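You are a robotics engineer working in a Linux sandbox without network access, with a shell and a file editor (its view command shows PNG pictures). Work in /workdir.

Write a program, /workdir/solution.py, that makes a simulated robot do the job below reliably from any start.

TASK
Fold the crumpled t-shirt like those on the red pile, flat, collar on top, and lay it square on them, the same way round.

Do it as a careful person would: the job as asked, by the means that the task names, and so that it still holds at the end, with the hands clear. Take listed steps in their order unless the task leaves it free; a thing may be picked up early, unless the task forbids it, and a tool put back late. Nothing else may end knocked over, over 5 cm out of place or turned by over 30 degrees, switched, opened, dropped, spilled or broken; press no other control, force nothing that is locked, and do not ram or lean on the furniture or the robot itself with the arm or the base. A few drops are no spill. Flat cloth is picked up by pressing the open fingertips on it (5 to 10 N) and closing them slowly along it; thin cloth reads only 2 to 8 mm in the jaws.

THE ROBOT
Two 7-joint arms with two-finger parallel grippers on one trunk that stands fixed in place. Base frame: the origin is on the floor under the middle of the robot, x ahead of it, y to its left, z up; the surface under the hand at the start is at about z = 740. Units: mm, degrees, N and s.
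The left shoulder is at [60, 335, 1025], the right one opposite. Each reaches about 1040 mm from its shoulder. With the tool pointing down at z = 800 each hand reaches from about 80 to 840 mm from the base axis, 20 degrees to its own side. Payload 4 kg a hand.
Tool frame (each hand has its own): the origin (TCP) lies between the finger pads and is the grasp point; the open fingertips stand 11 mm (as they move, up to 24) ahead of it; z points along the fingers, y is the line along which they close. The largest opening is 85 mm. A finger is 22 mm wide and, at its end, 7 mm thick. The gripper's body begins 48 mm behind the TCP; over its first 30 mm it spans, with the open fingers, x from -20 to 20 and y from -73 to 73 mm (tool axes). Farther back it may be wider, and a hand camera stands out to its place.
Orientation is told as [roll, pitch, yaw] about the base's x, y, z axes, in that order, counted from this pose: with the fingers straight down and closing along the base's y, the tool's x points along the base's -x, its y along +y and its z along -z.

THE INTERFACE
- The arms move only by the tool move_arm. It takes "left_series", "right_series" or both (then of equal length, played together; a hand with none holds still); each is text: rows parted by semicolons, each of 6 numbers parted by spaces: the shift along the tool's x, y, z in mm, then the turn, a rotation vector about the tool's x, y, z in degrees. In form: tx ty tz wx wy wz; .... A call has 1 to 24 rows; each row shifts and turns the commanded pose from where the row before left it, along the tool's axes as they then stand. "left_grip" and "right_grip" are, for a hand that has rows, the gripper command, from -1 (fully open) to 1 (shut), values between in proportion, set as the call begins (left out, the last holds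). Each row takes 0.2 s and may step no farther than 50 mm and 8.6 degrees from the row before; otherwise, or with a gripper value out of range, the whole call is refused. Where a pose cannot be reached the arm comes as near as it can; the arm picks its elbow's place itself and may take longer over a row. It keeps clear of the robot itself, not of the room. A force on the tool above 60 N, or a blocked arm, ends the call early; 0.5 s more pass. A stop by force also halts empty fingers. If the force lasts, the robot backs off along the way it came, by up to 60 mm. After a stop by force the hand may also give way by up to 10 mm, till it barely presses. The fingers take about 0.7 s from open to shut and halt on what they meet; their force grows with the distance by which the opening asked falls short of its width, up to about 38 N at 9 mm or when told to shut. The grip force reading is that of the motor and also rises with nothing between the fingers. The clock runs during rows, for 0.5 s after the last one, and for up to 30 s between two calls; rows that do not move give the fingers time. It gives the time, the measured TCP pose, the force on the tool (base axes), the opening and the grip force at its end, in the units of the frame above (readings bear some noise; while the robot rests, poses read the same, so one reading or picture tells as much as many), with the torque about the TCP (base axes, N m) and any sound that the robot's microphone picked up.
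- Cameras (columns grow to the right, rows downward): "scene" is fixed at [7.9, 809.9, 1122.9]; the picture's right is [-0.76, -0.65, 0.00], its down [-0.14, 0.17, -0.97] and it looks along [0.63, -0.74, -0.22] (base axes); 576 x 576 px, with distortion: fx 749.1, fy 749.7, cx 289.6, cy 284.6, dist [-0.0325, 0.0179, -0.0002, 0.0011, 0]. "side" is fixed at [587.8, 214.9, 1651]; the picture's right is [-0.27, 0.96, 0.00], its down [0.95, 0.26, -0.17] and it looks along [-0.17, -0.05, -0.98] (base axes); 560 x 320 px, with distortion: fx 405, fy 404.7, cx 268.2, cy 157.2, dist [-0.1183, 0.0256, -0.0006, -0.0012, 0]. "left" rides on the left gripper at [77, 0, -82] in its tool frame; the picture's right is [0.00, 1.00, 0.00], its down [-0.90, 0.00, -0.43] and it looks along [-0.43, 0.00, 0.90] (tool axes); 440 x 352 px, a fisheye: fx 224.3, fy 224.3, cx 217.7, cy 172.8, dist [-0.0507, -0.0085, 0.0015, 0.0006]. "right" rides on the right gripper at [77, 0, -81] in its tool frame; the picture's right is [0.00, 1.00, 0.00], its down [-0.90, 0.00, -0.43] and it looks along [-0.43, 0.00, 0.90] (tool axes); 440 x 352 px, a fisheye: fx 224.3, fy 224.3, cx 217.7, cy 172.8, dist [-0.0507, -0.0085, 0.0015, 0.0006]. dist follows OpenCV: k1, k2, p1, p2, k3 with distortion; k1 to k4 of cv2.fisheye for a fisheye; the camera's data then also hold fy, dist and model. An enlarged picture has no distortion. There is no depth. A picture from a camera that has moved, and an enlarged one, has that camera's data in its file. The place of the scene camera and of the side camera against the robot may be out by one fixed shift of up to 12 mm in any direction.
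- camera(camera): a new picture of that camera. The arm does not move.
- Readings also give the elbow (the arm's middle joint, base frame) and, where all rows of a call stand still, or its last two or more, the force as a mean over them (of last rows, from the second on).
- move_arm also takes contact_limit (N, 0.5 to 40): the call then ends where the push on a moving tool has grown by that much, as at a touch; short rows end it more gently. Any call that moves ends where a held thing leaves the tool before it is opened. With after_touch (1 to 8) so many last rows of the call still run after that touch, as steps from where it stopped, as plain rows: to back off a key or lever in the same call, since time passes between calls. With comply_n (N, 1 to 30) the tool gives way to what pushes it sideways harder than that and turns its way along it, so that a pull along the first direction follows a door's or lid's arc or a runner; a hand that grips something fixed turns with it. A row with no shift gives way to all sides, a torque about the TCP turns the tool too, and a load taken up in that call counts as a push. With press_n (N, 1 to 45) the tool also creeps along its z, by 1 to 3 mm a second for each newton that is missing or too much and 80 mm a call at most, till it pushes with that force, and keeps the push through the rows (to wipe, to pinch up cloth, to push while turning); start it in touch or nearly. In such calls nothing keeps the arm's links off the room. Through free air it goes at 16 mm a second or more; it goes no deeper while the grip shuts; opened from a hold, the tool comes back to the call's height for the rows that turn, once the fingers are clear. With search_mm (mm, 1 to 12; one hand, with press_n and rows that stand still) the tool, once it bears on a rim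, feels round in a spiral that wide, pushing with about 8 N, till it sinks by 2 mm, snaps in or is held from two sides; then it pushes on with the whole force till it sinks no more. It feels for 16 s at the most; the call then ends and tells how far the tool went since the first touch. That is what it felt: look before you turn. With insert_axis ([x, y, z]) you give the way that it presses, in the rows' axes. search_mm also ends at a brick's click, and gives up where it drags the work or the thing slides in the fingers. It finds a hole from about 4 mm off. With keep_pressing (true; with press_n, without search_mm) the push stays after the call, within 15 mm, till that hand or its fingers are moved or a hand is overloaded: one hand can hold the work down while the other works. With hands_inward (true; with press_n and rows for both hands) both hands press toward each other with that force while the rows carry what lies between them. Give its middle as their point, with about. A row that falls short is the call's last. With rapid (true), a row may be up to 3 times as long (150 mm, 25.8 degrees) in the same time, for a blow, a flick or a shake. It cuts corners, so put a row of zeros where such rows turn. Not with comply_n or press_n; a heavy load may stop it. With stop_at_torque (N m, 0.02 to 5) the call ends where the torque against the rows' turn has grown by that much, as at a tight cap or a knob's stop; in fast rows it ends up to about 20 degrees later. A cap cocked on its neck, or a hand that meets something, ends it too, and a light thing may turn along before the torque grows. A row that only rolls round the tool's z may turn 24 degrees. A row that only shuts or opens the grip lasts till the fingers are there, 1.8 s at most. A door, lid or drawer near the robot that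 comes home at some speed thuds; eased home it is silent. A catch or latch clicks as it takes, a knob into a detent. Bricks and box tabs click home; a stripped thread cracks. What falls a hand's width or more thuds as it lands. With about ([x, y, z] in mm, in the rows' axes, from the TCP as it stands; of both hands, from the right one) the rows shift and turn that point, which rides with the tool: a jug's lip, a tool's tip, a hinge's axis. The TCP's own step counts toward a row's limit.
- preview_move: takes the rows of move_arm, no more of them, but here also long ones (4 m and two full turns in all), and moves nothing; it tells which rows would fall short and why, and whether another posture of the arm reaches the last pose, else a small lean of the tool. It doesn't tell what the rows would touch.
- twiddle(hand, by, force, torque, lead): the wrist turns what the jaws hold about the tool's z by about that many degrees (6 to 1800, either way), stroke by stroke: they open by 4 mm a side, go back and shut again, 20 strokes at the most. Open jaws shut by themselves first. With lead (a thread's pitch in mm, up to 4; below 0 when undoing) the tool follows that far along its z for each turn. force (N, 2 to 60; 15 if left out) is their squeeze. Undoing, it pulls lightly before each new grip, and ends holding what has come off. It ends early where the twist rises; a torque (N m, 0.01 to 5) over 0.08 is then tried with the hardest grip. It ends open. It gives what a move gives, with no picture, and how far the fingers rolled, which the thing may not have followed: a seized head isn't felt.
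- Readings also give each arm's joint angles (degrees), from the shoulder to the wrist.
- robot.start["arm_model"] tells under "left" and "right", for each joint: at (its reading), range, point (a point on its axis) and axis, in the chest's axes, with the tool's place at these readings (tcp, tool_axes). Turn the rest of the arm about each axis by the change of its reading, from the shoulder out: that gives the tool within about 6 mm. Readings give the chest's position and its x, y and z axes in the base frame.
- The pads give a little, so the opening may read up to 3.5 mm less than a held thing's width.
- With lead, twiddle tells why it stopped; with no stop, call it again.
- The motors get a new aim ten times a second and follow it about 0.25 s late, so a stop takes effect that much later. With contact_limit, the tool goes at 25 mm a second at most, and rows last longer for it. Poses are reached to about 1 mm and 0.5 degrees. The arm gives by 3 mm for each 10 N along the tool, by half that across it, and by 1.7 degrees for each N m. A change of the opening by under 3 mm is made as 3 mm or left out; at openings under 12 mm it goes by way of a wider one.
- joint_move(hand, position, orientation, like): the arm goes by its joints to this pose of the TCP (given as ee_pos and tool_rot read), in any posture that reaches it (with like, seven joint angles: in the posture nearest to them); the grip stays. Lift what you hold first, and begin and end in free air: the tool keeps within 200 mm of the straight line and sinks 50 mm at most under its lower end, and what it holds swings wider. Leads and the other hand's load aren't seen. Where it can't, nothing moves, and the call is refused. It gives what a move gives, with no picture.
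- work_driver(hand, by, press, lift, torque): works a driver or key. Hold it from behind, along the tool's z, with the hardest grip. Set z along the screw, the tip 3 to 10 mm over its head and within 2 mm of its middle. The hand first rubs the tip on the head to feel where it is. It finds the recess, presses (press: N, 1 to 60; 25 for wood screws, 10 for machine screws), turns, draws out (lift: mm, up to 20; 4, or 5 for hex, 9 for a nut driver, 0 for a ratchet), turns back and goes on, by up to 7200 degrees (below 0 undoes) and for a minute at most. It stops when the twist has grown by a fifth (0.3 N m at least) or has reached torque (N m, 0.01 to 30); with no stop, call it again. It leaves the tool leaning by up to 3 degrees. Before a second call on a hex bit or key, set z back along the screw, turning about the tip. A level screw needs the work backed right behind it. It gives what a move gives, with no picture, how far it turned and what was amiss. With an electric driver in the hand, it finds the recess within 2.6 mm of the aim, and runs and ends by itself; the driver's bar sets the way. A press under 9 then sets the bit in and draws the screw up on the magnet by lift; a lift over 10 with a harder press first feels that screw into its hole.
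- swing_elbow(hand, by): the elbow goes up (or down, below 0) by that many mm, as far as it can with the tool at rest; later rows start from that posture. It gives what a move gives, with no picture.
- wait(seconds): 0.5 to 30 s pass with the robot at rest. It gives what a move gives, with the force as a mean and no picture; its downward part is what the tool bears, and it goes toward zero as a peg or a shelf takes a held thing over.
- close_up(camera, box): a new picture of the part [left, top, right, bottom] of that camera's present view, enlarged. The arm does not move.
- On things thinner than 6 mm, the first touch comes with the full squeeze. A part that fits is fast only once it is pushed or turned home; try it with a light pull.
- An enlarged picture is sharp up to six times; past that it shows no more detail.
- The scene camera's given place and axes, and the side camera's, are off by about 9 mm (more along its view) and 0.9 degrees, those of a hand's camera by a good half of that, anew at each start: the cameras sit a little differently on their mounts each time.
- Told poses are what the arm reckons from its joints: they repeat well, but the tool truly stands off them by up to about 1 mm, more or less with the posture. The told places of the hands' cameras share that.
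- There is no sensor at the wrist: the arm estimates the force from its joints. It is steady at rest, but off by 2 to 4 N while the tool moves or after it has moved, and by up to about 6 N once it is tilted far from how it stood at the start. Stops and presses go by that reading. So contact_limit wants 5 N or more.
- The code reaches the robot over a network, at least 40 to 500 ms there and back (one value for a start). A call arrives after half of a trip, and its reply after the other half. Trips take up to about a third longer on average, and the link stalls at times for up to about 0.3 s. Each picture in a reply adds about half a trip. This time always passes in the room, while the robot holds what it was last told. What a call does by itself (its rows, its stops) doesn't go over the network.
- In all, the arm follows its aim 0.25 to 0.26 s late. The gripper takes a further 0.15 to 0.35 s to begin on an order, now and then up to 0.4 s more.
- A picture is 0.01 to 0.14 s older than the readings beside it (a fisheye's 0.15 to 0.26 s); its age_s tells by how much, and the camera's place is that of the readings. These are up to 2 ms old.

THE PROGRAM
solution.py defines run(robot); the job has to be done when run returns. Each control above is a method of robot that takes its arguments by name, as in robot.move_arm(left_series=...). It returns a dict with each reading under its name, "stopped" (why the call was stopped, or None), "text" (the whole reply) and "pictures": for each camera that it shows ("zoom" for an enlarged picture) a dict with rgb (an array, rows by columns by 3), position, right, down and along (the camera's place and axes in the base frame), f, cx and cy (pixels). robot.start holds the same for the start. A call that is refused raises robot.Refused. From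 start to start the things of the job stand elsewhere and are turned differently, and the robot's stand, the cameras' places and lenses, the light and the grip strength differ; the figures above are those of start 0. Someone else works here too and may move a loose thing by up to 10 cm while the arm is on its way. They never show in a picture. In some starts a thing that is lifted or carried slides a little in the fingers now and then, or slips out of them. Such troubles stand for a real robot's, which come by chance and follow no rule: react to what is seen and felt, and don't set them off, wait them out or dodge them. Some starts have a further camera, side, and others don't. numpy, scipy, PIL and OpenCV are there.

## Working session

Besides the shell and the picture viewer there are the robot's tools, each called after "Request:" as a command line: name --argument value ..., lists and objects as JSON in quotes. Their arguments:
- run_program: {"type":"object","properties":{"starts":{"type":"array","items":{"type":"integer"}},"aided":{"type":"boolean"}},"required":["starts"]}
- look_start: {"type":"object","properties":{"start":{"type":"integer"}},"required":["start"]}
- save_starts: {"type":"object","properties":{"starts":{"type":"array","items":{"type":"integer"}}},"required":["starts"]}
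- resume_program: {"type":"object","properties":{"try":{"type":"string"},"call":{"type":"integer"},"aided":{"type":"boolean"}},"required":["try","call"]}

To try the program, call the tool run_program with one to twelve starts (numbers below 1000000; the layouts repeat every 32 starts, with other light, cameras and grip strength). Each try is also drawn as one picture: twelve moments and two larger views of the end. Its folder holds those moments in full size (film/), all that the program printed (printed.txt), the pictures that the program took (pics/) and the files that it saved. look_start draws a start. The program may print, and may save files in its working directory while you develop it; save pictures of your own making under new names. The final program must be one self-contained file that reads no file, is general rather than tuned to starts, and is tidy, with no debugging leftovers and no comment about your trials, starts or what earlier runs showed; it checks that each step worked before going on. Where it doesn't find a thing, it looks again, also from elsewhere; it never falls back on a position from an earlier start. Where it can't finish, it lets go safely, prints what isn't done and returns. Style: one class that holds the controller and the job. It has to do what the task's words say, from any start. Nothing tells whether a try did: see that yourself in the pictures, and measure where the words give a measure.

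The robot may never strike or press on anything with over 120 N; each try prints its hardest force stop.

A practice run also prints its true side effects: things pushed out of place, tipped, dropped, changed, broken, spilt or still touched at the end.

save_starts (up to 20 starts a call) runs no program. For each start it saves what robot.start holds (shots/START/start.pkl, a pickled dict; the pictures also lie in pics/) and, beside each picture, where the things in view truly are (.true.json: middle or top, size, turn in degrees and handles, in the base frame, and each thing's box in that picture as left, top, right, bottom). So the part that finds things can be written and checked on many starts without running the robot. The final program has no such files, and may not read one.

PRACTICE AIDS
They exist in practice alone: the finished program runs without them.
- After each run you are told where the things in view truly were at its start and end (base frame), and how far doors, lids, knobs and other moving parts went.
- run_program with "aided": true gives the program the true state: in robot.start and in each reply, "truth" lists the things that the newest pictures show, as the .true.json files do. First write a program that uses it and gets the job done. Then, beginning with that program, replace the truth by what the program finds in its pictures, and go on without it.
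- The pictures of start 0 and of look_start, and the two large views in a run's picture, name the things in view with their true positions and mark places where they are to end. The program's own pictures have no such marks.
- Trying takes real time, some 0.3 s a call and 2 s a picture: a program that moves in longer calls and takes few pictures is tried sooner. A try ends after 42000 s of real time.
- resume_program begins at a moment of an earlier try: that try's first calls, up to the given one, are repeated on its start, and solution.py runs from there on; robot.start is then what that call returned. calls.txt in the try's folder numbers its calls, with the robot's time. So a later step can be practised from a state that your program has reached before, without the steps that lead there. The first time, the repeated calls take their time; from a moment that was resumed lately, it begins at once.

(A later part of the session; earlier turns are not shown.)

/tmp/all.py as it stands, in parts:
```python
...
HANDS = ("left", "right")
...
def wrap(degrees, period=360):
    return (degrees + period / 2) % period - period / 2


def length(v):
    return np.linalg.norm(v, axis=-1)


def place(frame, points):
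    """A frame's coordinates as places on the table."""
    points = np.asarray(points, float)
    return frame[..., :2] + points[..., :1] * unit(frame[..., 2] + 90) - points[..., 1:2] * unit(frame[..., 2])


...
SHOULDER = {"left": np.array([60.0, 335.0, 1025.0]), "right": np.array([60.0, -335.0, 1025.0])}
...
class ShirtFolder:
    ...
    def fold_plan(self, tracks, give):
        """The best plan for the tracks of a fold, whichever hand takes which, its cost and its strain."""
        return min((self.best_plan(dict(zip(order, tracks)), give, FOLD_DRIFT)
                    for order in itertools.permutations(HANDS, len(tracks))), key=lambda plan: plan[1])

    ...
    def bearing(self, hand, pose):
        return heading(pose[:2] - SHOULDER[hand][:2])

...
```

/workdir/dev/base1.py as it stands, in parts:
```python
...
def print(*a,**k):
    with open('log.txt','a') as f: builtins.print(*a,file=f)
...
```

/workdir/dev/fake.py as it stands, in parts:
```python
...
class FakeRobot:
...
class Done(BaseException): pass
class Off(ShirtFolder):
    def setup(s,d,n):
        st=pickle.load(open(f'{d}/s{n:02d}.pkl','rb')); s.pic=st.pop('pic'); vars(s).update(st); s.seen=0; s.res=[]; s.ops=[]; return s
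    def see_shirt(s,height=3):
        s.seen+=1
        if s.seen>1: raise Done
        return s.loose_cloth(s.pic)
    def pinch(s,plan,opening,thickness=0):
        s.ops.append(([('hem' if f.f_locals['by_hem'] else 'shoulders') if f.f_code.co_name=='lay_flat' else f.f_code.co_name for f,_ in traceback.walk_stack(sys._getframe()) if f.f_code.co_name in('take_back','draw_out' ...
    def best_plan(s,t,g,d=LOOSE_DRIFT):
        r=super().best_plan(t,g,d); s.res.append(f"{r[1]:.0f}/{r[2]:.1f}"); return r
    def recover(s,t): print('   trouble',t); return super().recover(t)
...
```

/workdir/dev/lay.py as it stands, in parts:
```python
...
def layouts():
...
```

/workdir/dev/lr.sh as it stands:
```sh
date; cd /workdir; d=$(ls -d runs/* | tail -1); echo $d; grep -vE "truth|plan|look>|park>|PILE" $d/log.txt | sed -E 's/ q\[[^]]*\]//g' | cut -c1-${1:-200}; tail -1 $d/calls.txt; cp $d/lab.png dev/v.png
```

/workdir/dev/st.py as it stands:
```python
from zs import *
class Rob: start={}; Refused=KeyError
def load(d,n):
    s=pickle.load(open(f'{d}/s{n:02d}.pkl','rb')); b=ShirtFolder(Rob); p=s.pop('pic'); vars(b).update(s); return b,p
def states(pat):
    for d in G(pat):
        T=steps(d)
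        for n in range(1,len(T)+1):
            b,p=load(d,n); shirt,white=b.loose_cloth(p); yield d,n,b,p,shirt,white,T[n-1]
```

View /workdir/dev/v1.png

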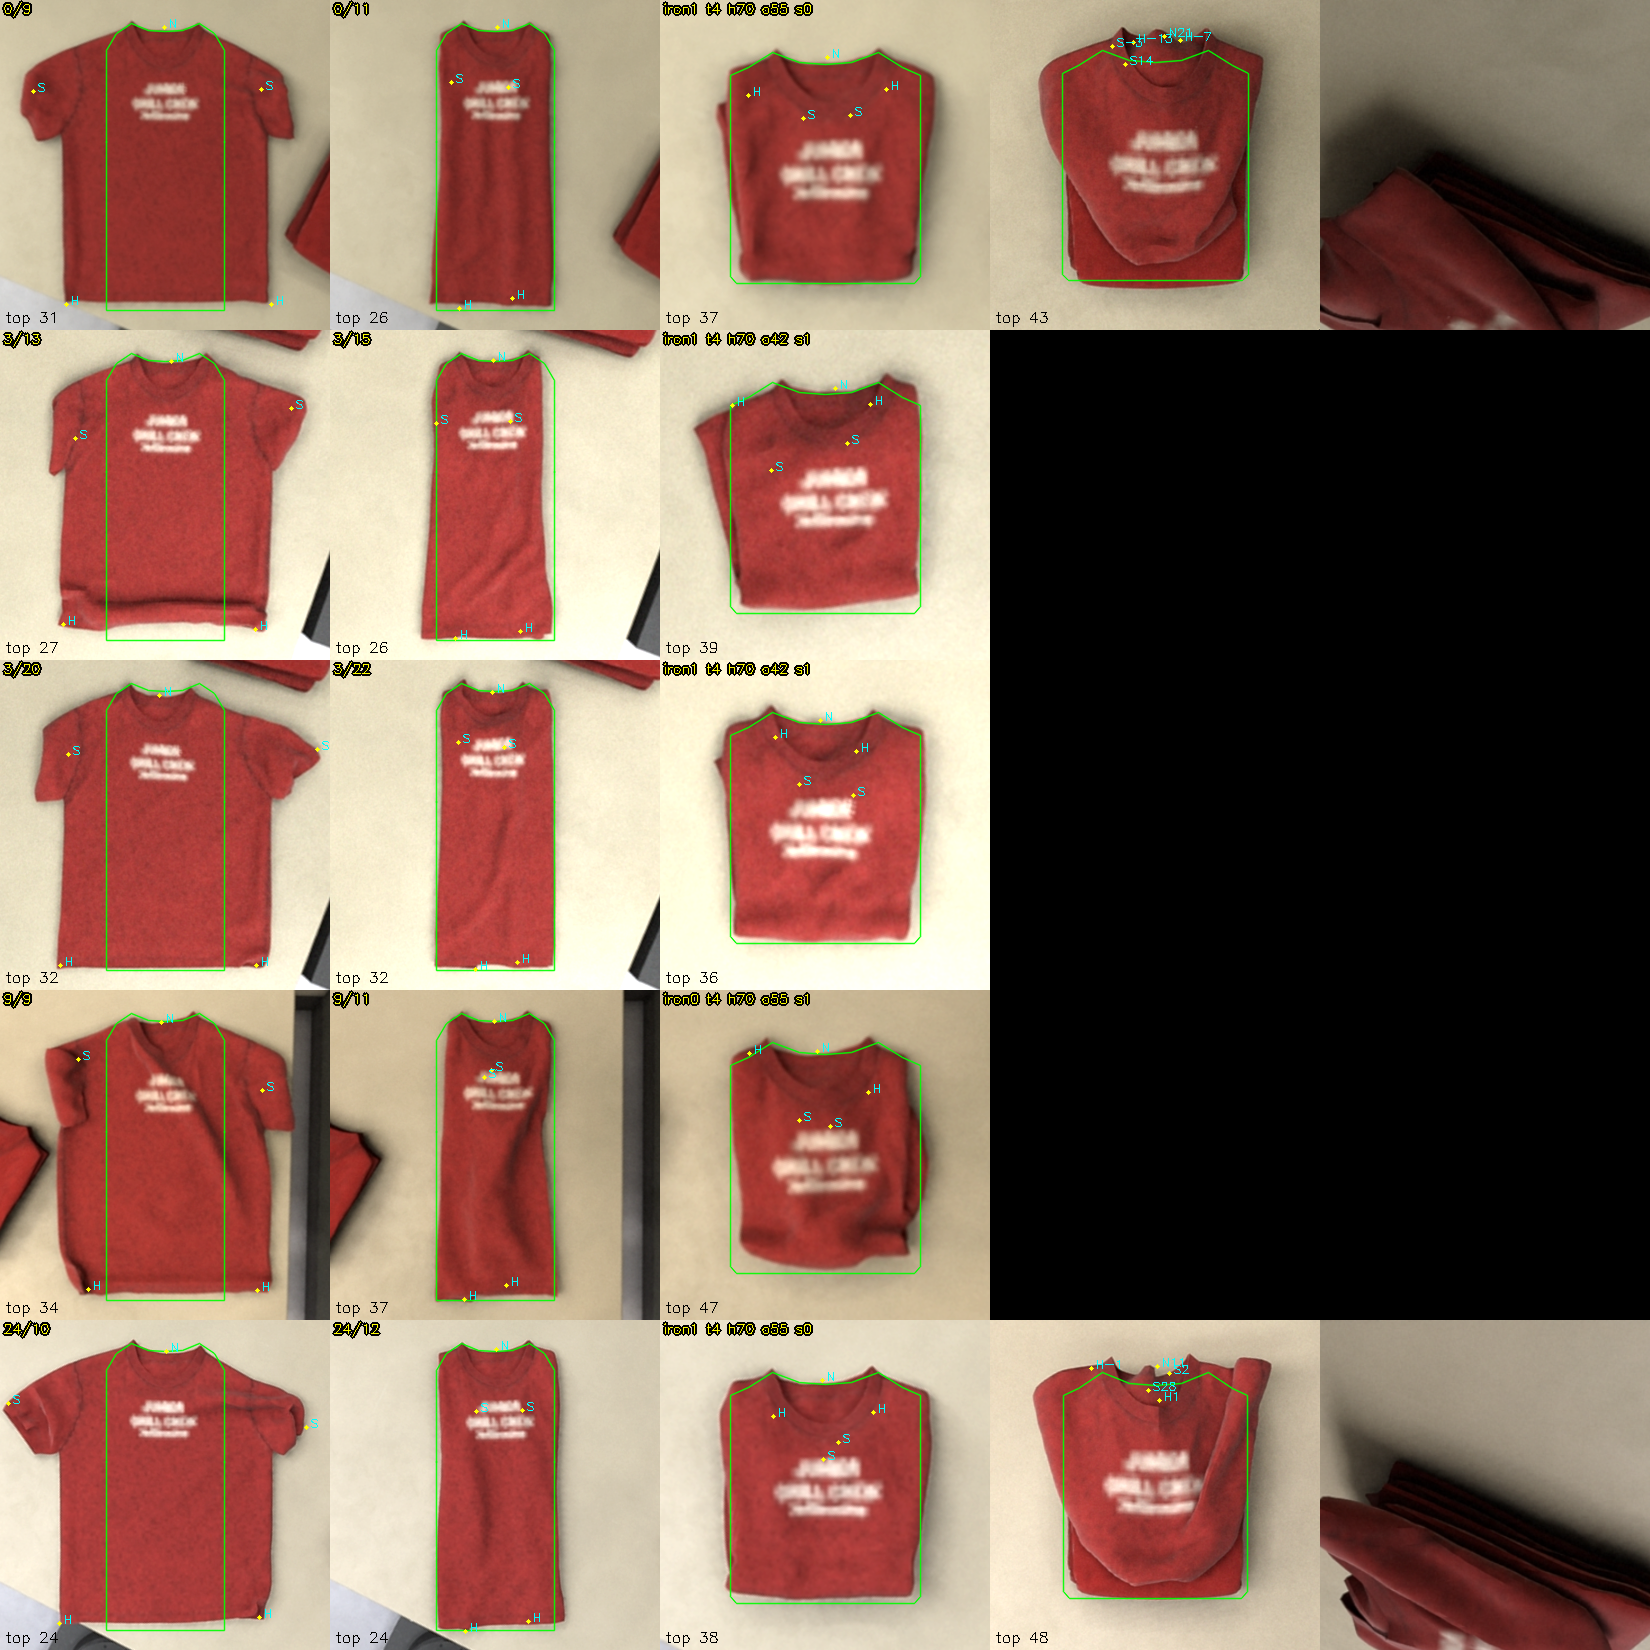

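View /workdir/dev/v2.png

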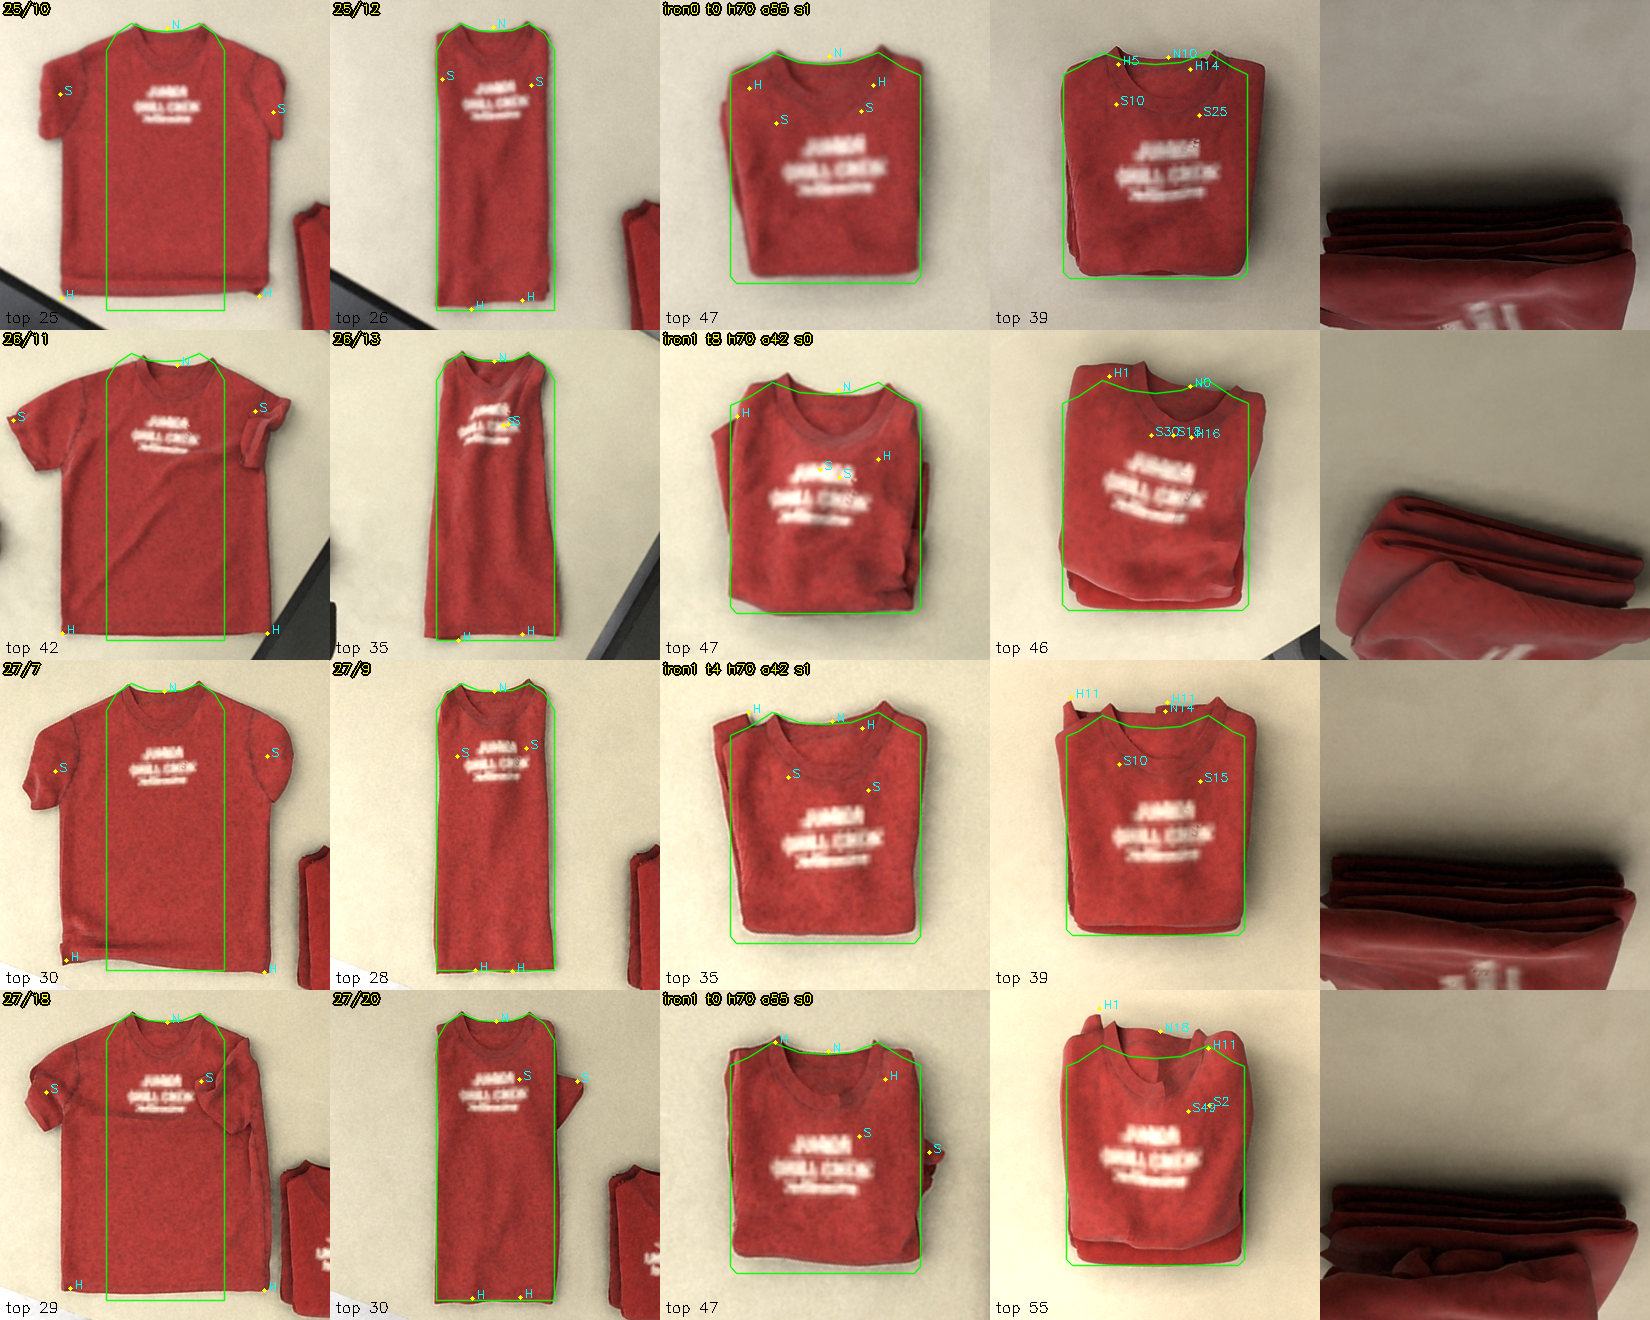

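View /workdir/dev/v.png

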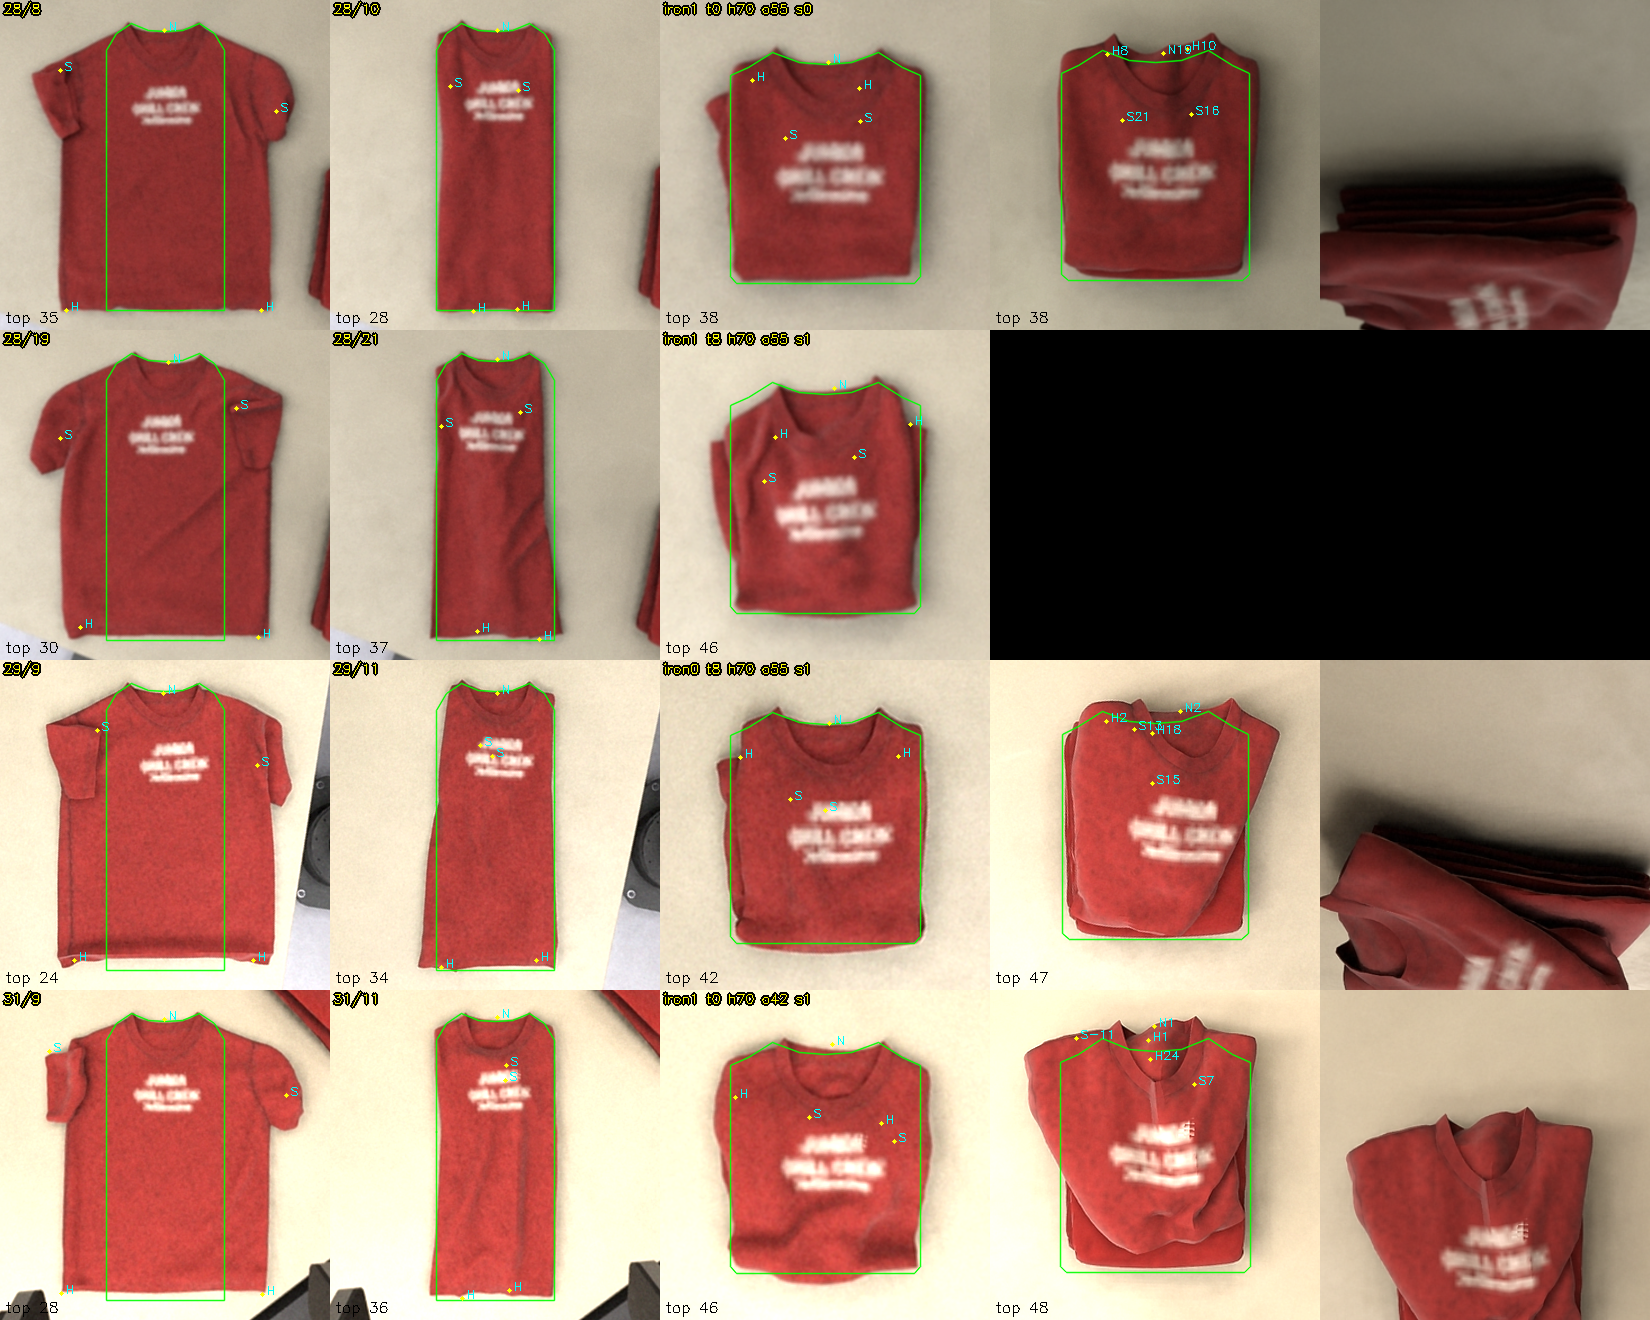

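```bash
cd /workdir; for s in 0 24 25 26 27 28 29 31; do echo "== $s"; awk '/\* OP/{op=$3; if(op=="stack"||op=="half")print $3,$(NF-4),$(NF-3),$(NF-1),$NF} (op=="stack"||op=="half")&&/touch_down|pinch>grip|lay_down [0-9]/{print}' runs/026_start$s/log.txt | sed -E 's/ q\[[^]]*\]//g; s/^\[ *[0-9]+\] (#[0-9]+) t=[0-9.]+ [a-z_>]*>/  \1 /; s/stopped in row ([0-9]+) \((left|right) hand\): [^LR]*/stop\1 /' | cut -c1-170; done
```

```text
== 0
half iron1 t4 o55 s0
  #209 touch_down 6r  L[504,345,739,114,8,0] F[0.6,2.0,2.2] w70.5 R[550,237,737,-67,-11,2] F[0.8,-1.5,1.5] w70.5
  #210 grip 1r  L[506,345,744,115,8,0] F[1.8,3.0,11.1] w7.3 R[551,239,743,-67,-11,2] F[2.0,-2.1,8.9] w7.5
  #211 lay_down 18r  L[433,314,785,114,9,-15] F[0.0,2.4,2.8] w7.3 R[480,206,784,-67,-10,20] F[2.0,2.3,-2.7] w7.3
  #212 lay_down 3r  L[407,301,750,115,9,-19] F[-0.7,1.6,3.0] w7.3 R[454,196,748,-67,-11,35] F[0.1,0.3,-1.4] w7.3
stack iron1 t4 o55 s0
  #226 touch_down 6r  L[423,250,746,-66,-1,19] F[-2.2,2.0,1.9] w55.1
  #227 grip 1r  L[423,250,746,-66,0,19] F[-1.5,1.3,3.1] w3.9
  #228 lay_down 24r  L[753,-33,980,-97,0,22] F[-0.5,2.9,2.5] w3.9
  #229 lay_down 9r  L[555,-8,806,-97,0,29] F[-0.1,3.9,1.6] w3.9
  #230 lay_down 1r  L[525,-4,788,-97,-1,36] F[1.4,4.0,9.2] w4.4
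half iron1 t0 o55 s1
  #393 touch_down 6r  L[500,345,739,108,5,0] F[1.4,0.5,3.1] w70.5 R[534,234,738,-73,-6,0] F[0.0,1.6,0.5] w69.9
== 24
half iron1 t4 o55 s0
  #226 touch_down 6r  L[596,199,740,116,1,0] F[-1.3,0.0,-0.7] w70.3 R[649,96,740,-63,-2,1] F[-1.5,-1.3,2.2] w70.0
  #227 grip 1r  L[597,198,745,116,1,0] F[-0.7,-0.1,7.1] w6.8 R[650,96,746,-63,-2,2] F[-0.7,0.4,6.7] w8.8
  #228 lay_down 18r  L[527,165,785,116,1,-19] F[1.2,1.0,-1.0] w6.8 R[578,60,784,-63,-2,20] F[-1.7,0.1,0.0] w8.4
  #229 lay_down 3r  L[502,151,749,116,1,-35] F[1.7,-0.1,-0.8] w6.8 R[555,48,752,-63,-2,36] F[-0.5,-0.5,6.7] w8.4
stack iron1 t4 o55 s0
  #243 touch_down 6r  R[518,91,746,-62,0,20] F[-1.0,-0.3,0.7] w55.2
  #244 grip 1r  R[519,90,745,-62,0,20] F[-0.1,-0.5,-0.2] w4.8
  #245 lay_down 24r  R[904,-231,1032,-90,0,35] F[-2.1,0.1,-1.2] w4.8
  #246 lay_down 11r  R[712,-230,812,-90,0,30] F[-1.1,-1.2,0.2] w4.8
  #247 lay_down 1r  R[680,-229,790,-90,0,36] F[1.0,-0.8,2.2] w4.8
== 25
half iron0 t0 o55 s1
  #224 touch_down 6r  L[409,331,740,121,19,0] F[-1.5,1.0,1.4] w70.4 R[466,231,739,-59,-20,0] F[-0.2,-2.0,1.7] w70.4
  #225 grip 1r  L[410,330,744,121,18,0] F[-0.9,-0.1,8.5] w7.2 R[467,232,743,-59,-20,0] F[-0.6,-1.1,4.3] w6.4
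  #226 lay_down 18r  L[342,294,786,121,20,-21] F[-0.1,1.1,0.8] w6.8 R[400,191,786,-58,-22,17] F[-0.2,1.2,1.5] w6.4
  #227 lay_down 3r  L[317,278,749,121,20,-38] F[-0.9,1.3,3.5] w6.8 R[374,178,749,-58,-22,30] F[-0.4,-0.5,2.5] w6.4
stack iron0 t0 o55 s1
  #242 touch_down 6r  L[335,232,746,-59,-9,18] F[0.0,1.8,1.8] w55.2
  #243 grip 1r  L[335,231,747,-60,-10,18] F[-1.3,-0.1,3.0] w4.8
  #244 lay_down 24r  L[525,-2,920,-54,-8,20] F[-0.6,1.3,0.2] w4.8
  #245 lay_down 7r  L[394,-97,814,-54,-8,50] F[-1.7,0.5,0.7] w4.8
  #246 lay_down 1r  L[398,-93,787,-55,-8,50] F[-1.4,-0.1,4.9] w4.8
== 26
half iron1 t8 o42 s0
  #242 touch_down 6r  L[706,-52,737,109,-6,-2] F[0.1,-0.2,3.7] w70.4 R[764,-153,736,-61,5,0] F[-1.3,0.0,-0.7] w70.0
  #243 grip 1r  L[708,-54,743,109,-6,-2] F[-1.5,-1.0,9.2] w7.7 R[765,-152,742,-60,5,0] F[-0.2,0.8,5.8] w4.8
  #244 grip 1r  R[765,-152,741,-60,5,0] F[-0.2,0.7,-0.3] w70.4
  #246 touch_down 2r  R[765,-153,737,-61,6,1] F[-0.6,-0.1,-0.4] w70.8
  #247 grip 1r  R[766,-152,742,-61,6,1] F[0.4,-0.1,3.1] w5.3
  #248 lay_down 18r  L[641,-89,782,104,-4,-20] F[-1.0,-0.3,-0.1] w7.3 R[698,-191,786,-61,6,17] F[-2.2,-0.5,-1.3] w5.3
  #249 lay_down 3r  L[617,-105,749,103,-4,-35] F[0.2,0.4,3.9] w7.3 R[674,-206,748,-61,7,34] F[-2.5,1.0,0.7] w5.3
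stack iron1 t8 o42 s0
  #263 touch_down 6r  R[632,-170,746,120,5,-20] F[-0.6,0.7,-0.1] w42.5
  #264 grip 1r  R[631,-169,747,120,5,-20] F[-0.5,1.6,0.8] w5.9
  #265 lay_down 24r  R[566,142,916,59,6,-18] F[-1.0,-1.7,-0.8] w5.3
  #266 lay_down 6r  R[458,208,806,59,6,-29] F[-2.4,0.4,0.2] w5.3
  #267 lay_down 1r  R[429,226,786,59,6,-35] F[-0.8,-0.1,2.1] w5.5
== 27
half iron1 t4 o42 s1
  #172 touch_down 6r  L[535,319,738,111,8,0] F[-1.5,1.1,2.1] w70.4 R[576,210,737,-69,-9,2] F[0.6,0.2,3.3] w70.4
  #173 grip 1r  L[536,319,744,112,8,0] F[-1.4,0.5,7.5] w6.8 R[577,212,744,-69,-10,2] F[-0.1,0.2,7.1] w6.8
  #174 lay_down 18r  L[461,292,784,111,8,-17] F[-1.1,1.1,0.4] w6.8 R[504,182,782,-69,-9,20] F[-0.4,1.6,-1.7] w6.8
  #175 lay_down 3r  L[436,280,749,112,8,-26] F[0.4,0.7,1.4] w6.8 R[478,172,748,-69,-10,35] F[1.0,1.4,-0.7] w6.8
stack iron1 t4 o42 s1
  #189 touch_down 6r  L[447,225,746,-71,1,20] F[-1.4,0.5,0.1] w42.0
  #190 grip 1r  L[447,226,747,-70,1,20] F[-1.0,0.9,4.1] w4.8
  #191 lay_down 24r  L[606,-34,935,-69,1,19] F[0.0,1.0,-1.6] w4.4
  #192 lay_down 7r  L[462,-88,830,-69,1,50] F[-0.8,1.6,-0.8] w4.4
  #193 lay_down 1r  L[467,-88,802,-70,1,50] F[-0.5,0.5,-0.8] w4.4
half iron1 t0 o55 s0
  #355 touch_down 6r  L[540,278,739,110,3,0] F[-0.3,2.1,-1.3] w70.0 R[580,169,738,-69,-5,-1] F[-1.2,-0.6,1.2] w70.4
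  #356 grip 1r  L[542,278,744,110,3,0] F[-1.0,1.7,10.2] w7.7 R[580,170,744,-69,-5,0] F[1.1,1.8,8.4] w6.8
  #357 lay_down 18r  L[466,253,784,111,3,-17] F[-1.2,0.6,0.8] w7.3 R[507,143,782,-70,-5,19] F[1.7,0.8,-1.5] w6.8
  #358 lay_down 3r  L[440,242,749,111,3,-26] F[-0.8,1.9,0.7] w7.3 R[480,133,749,-70,-5,35] F[1.8,1.5,-0.2] w6.8
stack iron1 t0 o55 s0
  #372 touch_down 6r  L[449,185,746,-67,1,20] F[-2.1,1.2,-0.4] w55.2
  #373 grip 1r  L[449,185,747,-67,1,20] F[-1.4,1.6,2.6] w3.5
  #374 lay_down 24r  L[588,-40,910,-69,1,17] F[-0.6,0.1,-0.7] w3.5
  #375 lay_down 5r  L[496,-76,824,-69,1,28] F[-0.4,1.8,-0.5] w3.5
  #376 lay_down 1r  L[464,-89,803,-70,1,35] F[-0.1,2.2,-0.5] w3.5
== 28
half iron1 t0 o55 s0
  #190 touch_down 6r  L[594,169,739,109,-1,0] F[-1.2,-1.5,-1.1] w70.3 R[631,61,739,-72,-1,0] F[0.5,0.3,1.6] w70.0
  #191 grip 1r  L[596,168,746,109,-1,0] F[-0.2,-0.5,8.2] w7.9 R[632,61,745,-72,-1,1] F[-0.1,-0.2,7.4] w7.3
  #192 lay_down 18r  L[520,147,783,108,-1,-20] F[0.3,-1.2,-2.0] w7.6 R[557,35,785,-72,-1,20] F[1.1,0.3,0.5] w6.9
  #193 lay_down 3r  L[493,135,750,108,-1,-35] F[1.4,-2.5,1.5] w7.6 R[530,27,750,-72,-1,35] F[0.3,0.1,4.5] w6.9
stack iron1 t0 o55 s0
  #207 touch_down 6r  R[505,73,747,109,0,-20] F[0.7,-0.9,1.4] w55.1
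  #208 grip 1r  R[506,73,747,108,0,-20] F[1.7,-0.1,0.9] w5.0
  #209 lay_down 24r  R[726,-198,941,101,0,-14] F[1.3,0.7,0.1] w5.0
  #210 lay_down 7r  R[575,-224,809,100,0,-27] F[1.6,-1.4,-0.1] w5.0
  #211 lay_down 2r  R[545,-231,788,101,0,-35] F[2.4,-0.8,0.1] w5.0
half iron1 t8 o55 s1
  #374 touch_down 6r  L[575,183,738,112,-1,0] F[-1.0,-0.6,-0.1] w70.0 R[620,74,738,-67,-1,0] F[0.1,-0.5,3.6] w70.3
  #375 grip 1r  L[577,183,742,113,-1,0] F[0.1,-1.3,4.1] w5.0 R[622,76,746,-67,-1,0] F[0.7,0.6,10.5] w7.6
  #376 grip 1r  L[576,183,742,113,-1,0] F[0.2,-0.7,-1.3] w70.0
  #378 touch_down 3r  L[576,181,738,112,-1,0] F[-0.2,-1.3,-1.6] w70.0
  #379 grip 1r  L[578,182,742,112,-1,0] F[-1.0,-1.5,6.4] w3.6
  #380 lay_down 18r  L[506,153,784,113,-1,-20] F[0.0,-2.4,-2.3] w3.6 R[548,44,781,-67,-1,20] F[-0.3,-1.2,-0.5] w7.3
  #381 lay_down 3r  L[478,141,748,112,0,-35] F[-0.3,-1.4,-0.7] w3.6 R[523,35,751,-68,-1,35] F[0.7,-1.8,3.1] w7.3
stack iron1 t8 o55 s1
  #395 touch_down 6r  R[489,82,747,-68,0,20] F[0.8,-0.7,2.3] w55.1
  #396 grip 1r  R[490,82,748,-68,0,21] F[1.0,-0.7,3.6] w8.2
== 29
half iron0 t8 o55 s1
  #204 touch_down 6r  L[645,72,739,15,-14,-1] F[0.7,-0.5,0.4] w70.4 R[531,49,739,11,7,0] F[0.0,1.3,-0.3] w70.0
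  #205 grip 1r  L[646,72,743,14,-14,-1] F[-0.2,0.3,5.4] w7.3 R[532,51,743,11,7,0] F[-2.0,1.5,4.8] w7.3
  #206 lay_down 18r  L[628,146,785,16,-15,-30] F[1.4,-0.4,0.8] w7.3 R[514,121,786,10,7,-22] F[-2.2,1.3,-2.1] w6.8
  #207 lay_down 2r  L[623,175,749,15,-15,-35] F[0.2,-0.1,1.7] w7.3 R[510,153,749,11,8,-24] F[-1.2,0.6,0.4] w6.8
stack iron0 t8 o55 s1
  #221 touch_down 6r  R[573,176,742,11,8,-9] F[-1.7,1.4,-0.2] w55.2
  #222 grip 1r  R[573,176,743,10,8,-9] F[-1.4,-0.1,1.2] w5.9
  #223 lay_down 24r  R[832,-347,1031,69,2,-23] F[-2.0,0.8,-2.0] w4.4
  #224 lay_down 13r  R[620,-309,819,73,2,-51] F[-0.1,0.4,-2.0] w4.4
  #225 lay_down 1r  R[627,-310,791,73,2,-50] F[-1.3,-0.1,-0.7] w4.4
== 31
half iron1 t0 o42 s1
  #213 touch_down 6r  L[488,130,739,53,-20,0] F[-0.1,-0.4,1.6] w70.5 R[419,37,739,53,5,-1] F[1.2,-0.3,-1.7] w70.0
  #214 grip 1r  L[489,130,742,53,-20,0] F[-0.5,1.6,5.1] w6.5 R[420,38,742,53,6,-1] F[4.0,1.5,4.1] w4.8
  #215 grip 1r  R[420,38,743,53,5,-1] F[3.0,0.8,-1.9] w70.5
  #217 touch_down 3r  R[420,37,737,53,5,0] F[1.4,1.8,1.0] w70.5
  #218 grip 1r  R[423,38,743,53,5,-1] F[2.2,0.4,9.7] w4.8
  #219 lay_down 18r  L[427,176,787,53,-21,-14] F[0.3,0.1,-0.3] w6.0 R[356,80,785,53,5,-12] F[0.3,0.1,0.0] w4.5
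  #220 lay_down 2r  L[403,193,748,53,-21,-28] F[-1.1,1.4,1.1] w6.0 R[334,100,748,53,5,-24] F[2.7,0.7,-0.9] w4.5
stack iron1 t0 o42 s1
  #234 touch_down 6r  R[358,149,748,52,25,-20] F[2.3,-0.2,4.9] w42.5
  #235 grip 1r  R[358,148,748,52,26,-20] F[2.8,0.3,4.7] w6.8
  #236 lay_down 24r  R[676,-286,977,97,27,-12] F[1.4,-1.5,-2.0] w4.8
  #237 lay_down 10r  R[444,-310,812,99,28,-30] F[3.1,1.2,-1.4] w4.0
  #238 lay_down 1r stop1 R[449,-309,790,99,29,-29] F[1.2,-1.4,6.4] w4.0
```

```bash
cd /workdir; cat > dev/t.py <<'E'
from fake import *
import re
S={}
for f in G('runs/0[12]*_start*/s01.pkl'):
    S[int(re.search(r'start(\d+)',f).group(1))%32]=f
P={}
for k in sorted(S):
    s=pickle.load(open(S[k],'rb')); P[k]={a:s[a] for a in('edges','pile','pile_size','pile_top')}; P[k]['pile_top']=782.; P[k]['pile_size']=np.array([178.,218])
pickle.dump(P,open('dev/layouts.pkl','wb')); print(len(P))
for k,v in P.items():
    b=Off(FakeRobot()); vars(b).update(v); top=788
    path=[(15,top+225,25),(25,top+195,25),(96,top+150,25),(160,top+60,25),(189,top+8,35)]
    tr=[[(*place(b.pile,(side*58,d)),z,b.pile[2]+90,0,-l) for d,z,l in path] for side in(1,-1)]
    p,c,left=b.fold_plan(tr,[(10,20,r) for r in(45,45,40,35,30)])
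    far=max(HANDS,key=lambda h:length(p[h][0,:2]-SHOULDER[h][:2]))
    print(k,'near',b.edges[0,0],'pile',b.pile.round(),f'far {length(p[far][0,:2]-SHOULDER[far][:2]):.0f} rel {wrap(b.bearing(far,p[far][0])-b.pile[2]):.0f} cost {c:.0f}/{left:.1f}',*[f"{h[0]}(y{wrap(t[1,3]-b.pile[2]-90,180):.0f},p{t[1,4]:.0f},r{abs(t[0,5]):.0f}>{abs(t[-1,5]):.0f})" for h,t in p.items()],flush=True)
E
python3 dev/t.py
```

```text
32Traceback (most recent call last):
  File "/workdir/dev/t.py", line 14, in <module>
    p,c,left=b.fold_plan(tr,[(10,20,r) for r in(45,45,40,35,30)])
             ~~~~~~~~~~~^^^^^^^^^^^^^^^^^^^^^^^^^^^^^^^^^^^^^^^^^
  File "/tmp/all.py", line 649, in fold_plan
    return min((self.best_plan(dict(zip(order, tracks)), give, FOLD_DRIFT)
                for order in itertools.permutations(HANDS, len(tracks))), key=lambda plan: plan[1])
  File "/tmp/all.py", line 649, in <genexpr>
    return min((self.best_plan(dict(zip(order, tracks)), give, FOLD_DRIFT)
                ~~~~~~~~~~~~~~^^^^^^^^^^^^^^^^^^^^^^^^^^^^^^^^^^^^^^^^^^^^
  File "/workdir/dev/fake.py", line 35, in best_plan
    r=super().best_plan(t,g,d); s.res.append(f"{r[1]:.0f}/{r[2]:.1f}"); return r
                                ^^^^^
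AttributeError: 'Off' object has no attribute 'res'
```

```bash
cd /workdir; sed -i 's/^class Off(ShirtFolder):/class Off(ShirtFolder):\n    res=[]; ops=[]/' dev/fake.py; python3 dev/t.py
```

```text
32
0 near 284.0 pile [707. -26.  -7.] far 707 rel -19 cost 1/0.0 l(y-0,p-1,r25>35) r(y0,p-1,r25>35)
1 near 182.0 pile [ 500. -398.  -20.] far 808 rel -37 cost 4/0.0 l(y-0,p-1,r32>35) r(y0,p1,r21>6)
2 near 324.0 pile [ 735. -185.   30.] far 793 rel -67 cost 6/0.3 l(y-2,p4,r52>40) r(y3,p-16,r32>39)
3 near 178.0 pile [536. -20.   5.] far 545 rel -38 cost 2/0.2 l(y-1,p-1,r24>31) r(y0,p0,r27>22)
4 near 182.0 pile [ 623. -407.  327.] far 899 rel -16 cost 2/0.0 l(y-0,p-2,r43>34) r(y0,p0,r24>19)
5 near 228.0 pile [ 707. -192.  356.] far 789 rel -33 cost 1/0.0 l(y-0,p-1,r28>35) r(y0,p-1,r25>33)
6 near 334.0 pile [ 745. -134.  328.] far 815 rel 2 cost 4/0.5 l(y0,p0,r27>35) r(y5,p0,r26>35)
7 near 284.0 pile [723.  82. 338.] far 728 rel 52 cost 4/0.0 l(y-1,p-13,r30>39) r(y1,p8,r22>33)
8 near 282.0 pile [ 624. -379.  338.] far 869 rel -27 cost 3/0.1 l(y-0,p-2,r40>32) r(y0,p0,r29>15)
9 near 180.0 pile [495.  38. 332.] far 513 rel 68 cost 5/0.3 l(y-1,p-10,r21>10) r(y1,p10,r35>26)
10 near 282.0 pile [595.  13. 355.] far 591 rel 35 cost 1/0.0 l(y-0,p-0,r24>31) r(y0,p-1,r26>35)
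11 near 234.0 pile [ 645. -403.   22.] far 882 rel -73 cost 8/0.1 l(y-4,p22,r56>40) r(y0,p-1,r25>34)
12 near 230.0 pile [ 583. -323.   -1.] far 787 rel -49 cost 6/0.5 l(y-6,p1,r33>33) r(y0,p-0,r23>9)
13 near 184.0 pile [ 518. -315.  361.] far 739 rel -54 cost 6/0.1 l(y-1,p8,r16>34) r(y1,p-14,r20>3)
14 near 196.0 pile [513. 112. 362.] far 667 rel 48 cost 3/0.4 r(y-0,p-1,r46>53) l(y-0,p5,r20>24)
15 near 174.0 pile [576.  99.  18.] far 640 rel 18 cost 2/0.4 l(y-3,p-0,r25>35) r(y0,p-0,r25>35)
16 near 284.0 pile [ 708. -435.   10.] far 948 rel -59 cost 9/0.2 l(y-4,p20,r64>28) r(y1,p-4,r25>36)
17 near 286.0 pile [ 750. -223.   29.] far 828 rel -67 cost 6/0.4 l(y-2,p10,r55>32) r(y1,p-11,r34>39)
18 near 224.0 pile [524. -45.  15.] far 544 rel -52 cost 5/0.3 l(y-1,p10,r30>30) r(y1,p-10,r19>9)
19 near 180.0 pile [ 609. -268.   24.] far 756 rel -72 cost 7/0.6 l(y-2,p10,r37>32) r(y2,p-10,r34>46)
20 near 434.0 pile [ 826. -310.  332.] far 976 rel -9 cost 3/0.0 l(y-0,p-1,r57>34) r(y0,p-0,r25>35)
21 near 288.0 pile [642.  90. 335.] far 663 rel 60 cost 5/0.1 l(y-1,p-18,r25>33) r(y-1,p3,r25>34)
22 near 282.0 pile [ 567. -419.  329.] far 872 rel -22 cost 5/0.5 l(y-1,p-3,r39>31) r(y0,p2,r34>7)
23 near 334.0 pile [ 605. -359.   20.] far 822 rel -71 cost 7/0.4 l(y-3,p13,r51>54) r(y1,p-4,r27>36)
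24 near 376.0 pile [ 861. -231.  359.] far 936 rel -32 cost 3/0.0 l(y-1,p-3,r57>34) r(y0,p-0,r25>35)
25 near 182.0 pile [543.  11.  36.] far 582 rel -6 cost 4/0.1 l(y-1,p9,r33>36) r(y1,p-11,r22>26)
26 near 284.0 pile [587. 129. 329.] far 642 rel 72 cost 4/0.0 l(y-1,p-14,r25>36) r(y1,p7,r27>35)
27 near 276.0 pile [628. -26.  21.] far 626 rel 3 cost 4/0.0 l(y-1,p8,r26>33) r(y1,p-13,r25>30)
28 near 332.0 pile [ 725. -199.   10.] far 800 rel -47 cost 6/0.5 l(y-1,p8,r28>27) r(y2,p-14,r41>40)
29 near 380.0 pile [ 804. -364.  -17.] far 982 rel -24 cost 3/0.0 l(y-1,p-3,r64>36) r(y0,p0,r25>35)
30 near 274.0 pile [ 729. -310.    7.] far 875 rel -49 cost 5/0.5 l(y-6,p-3,r53>37) r(y0,p-0,r25>35)
31 near 186.0 pile [ 632. -289.    6.] far 885 rel -57 cost 6/0.2 r(y-0,p-1,r28>18) l(y-3,p6,r65>39)
```

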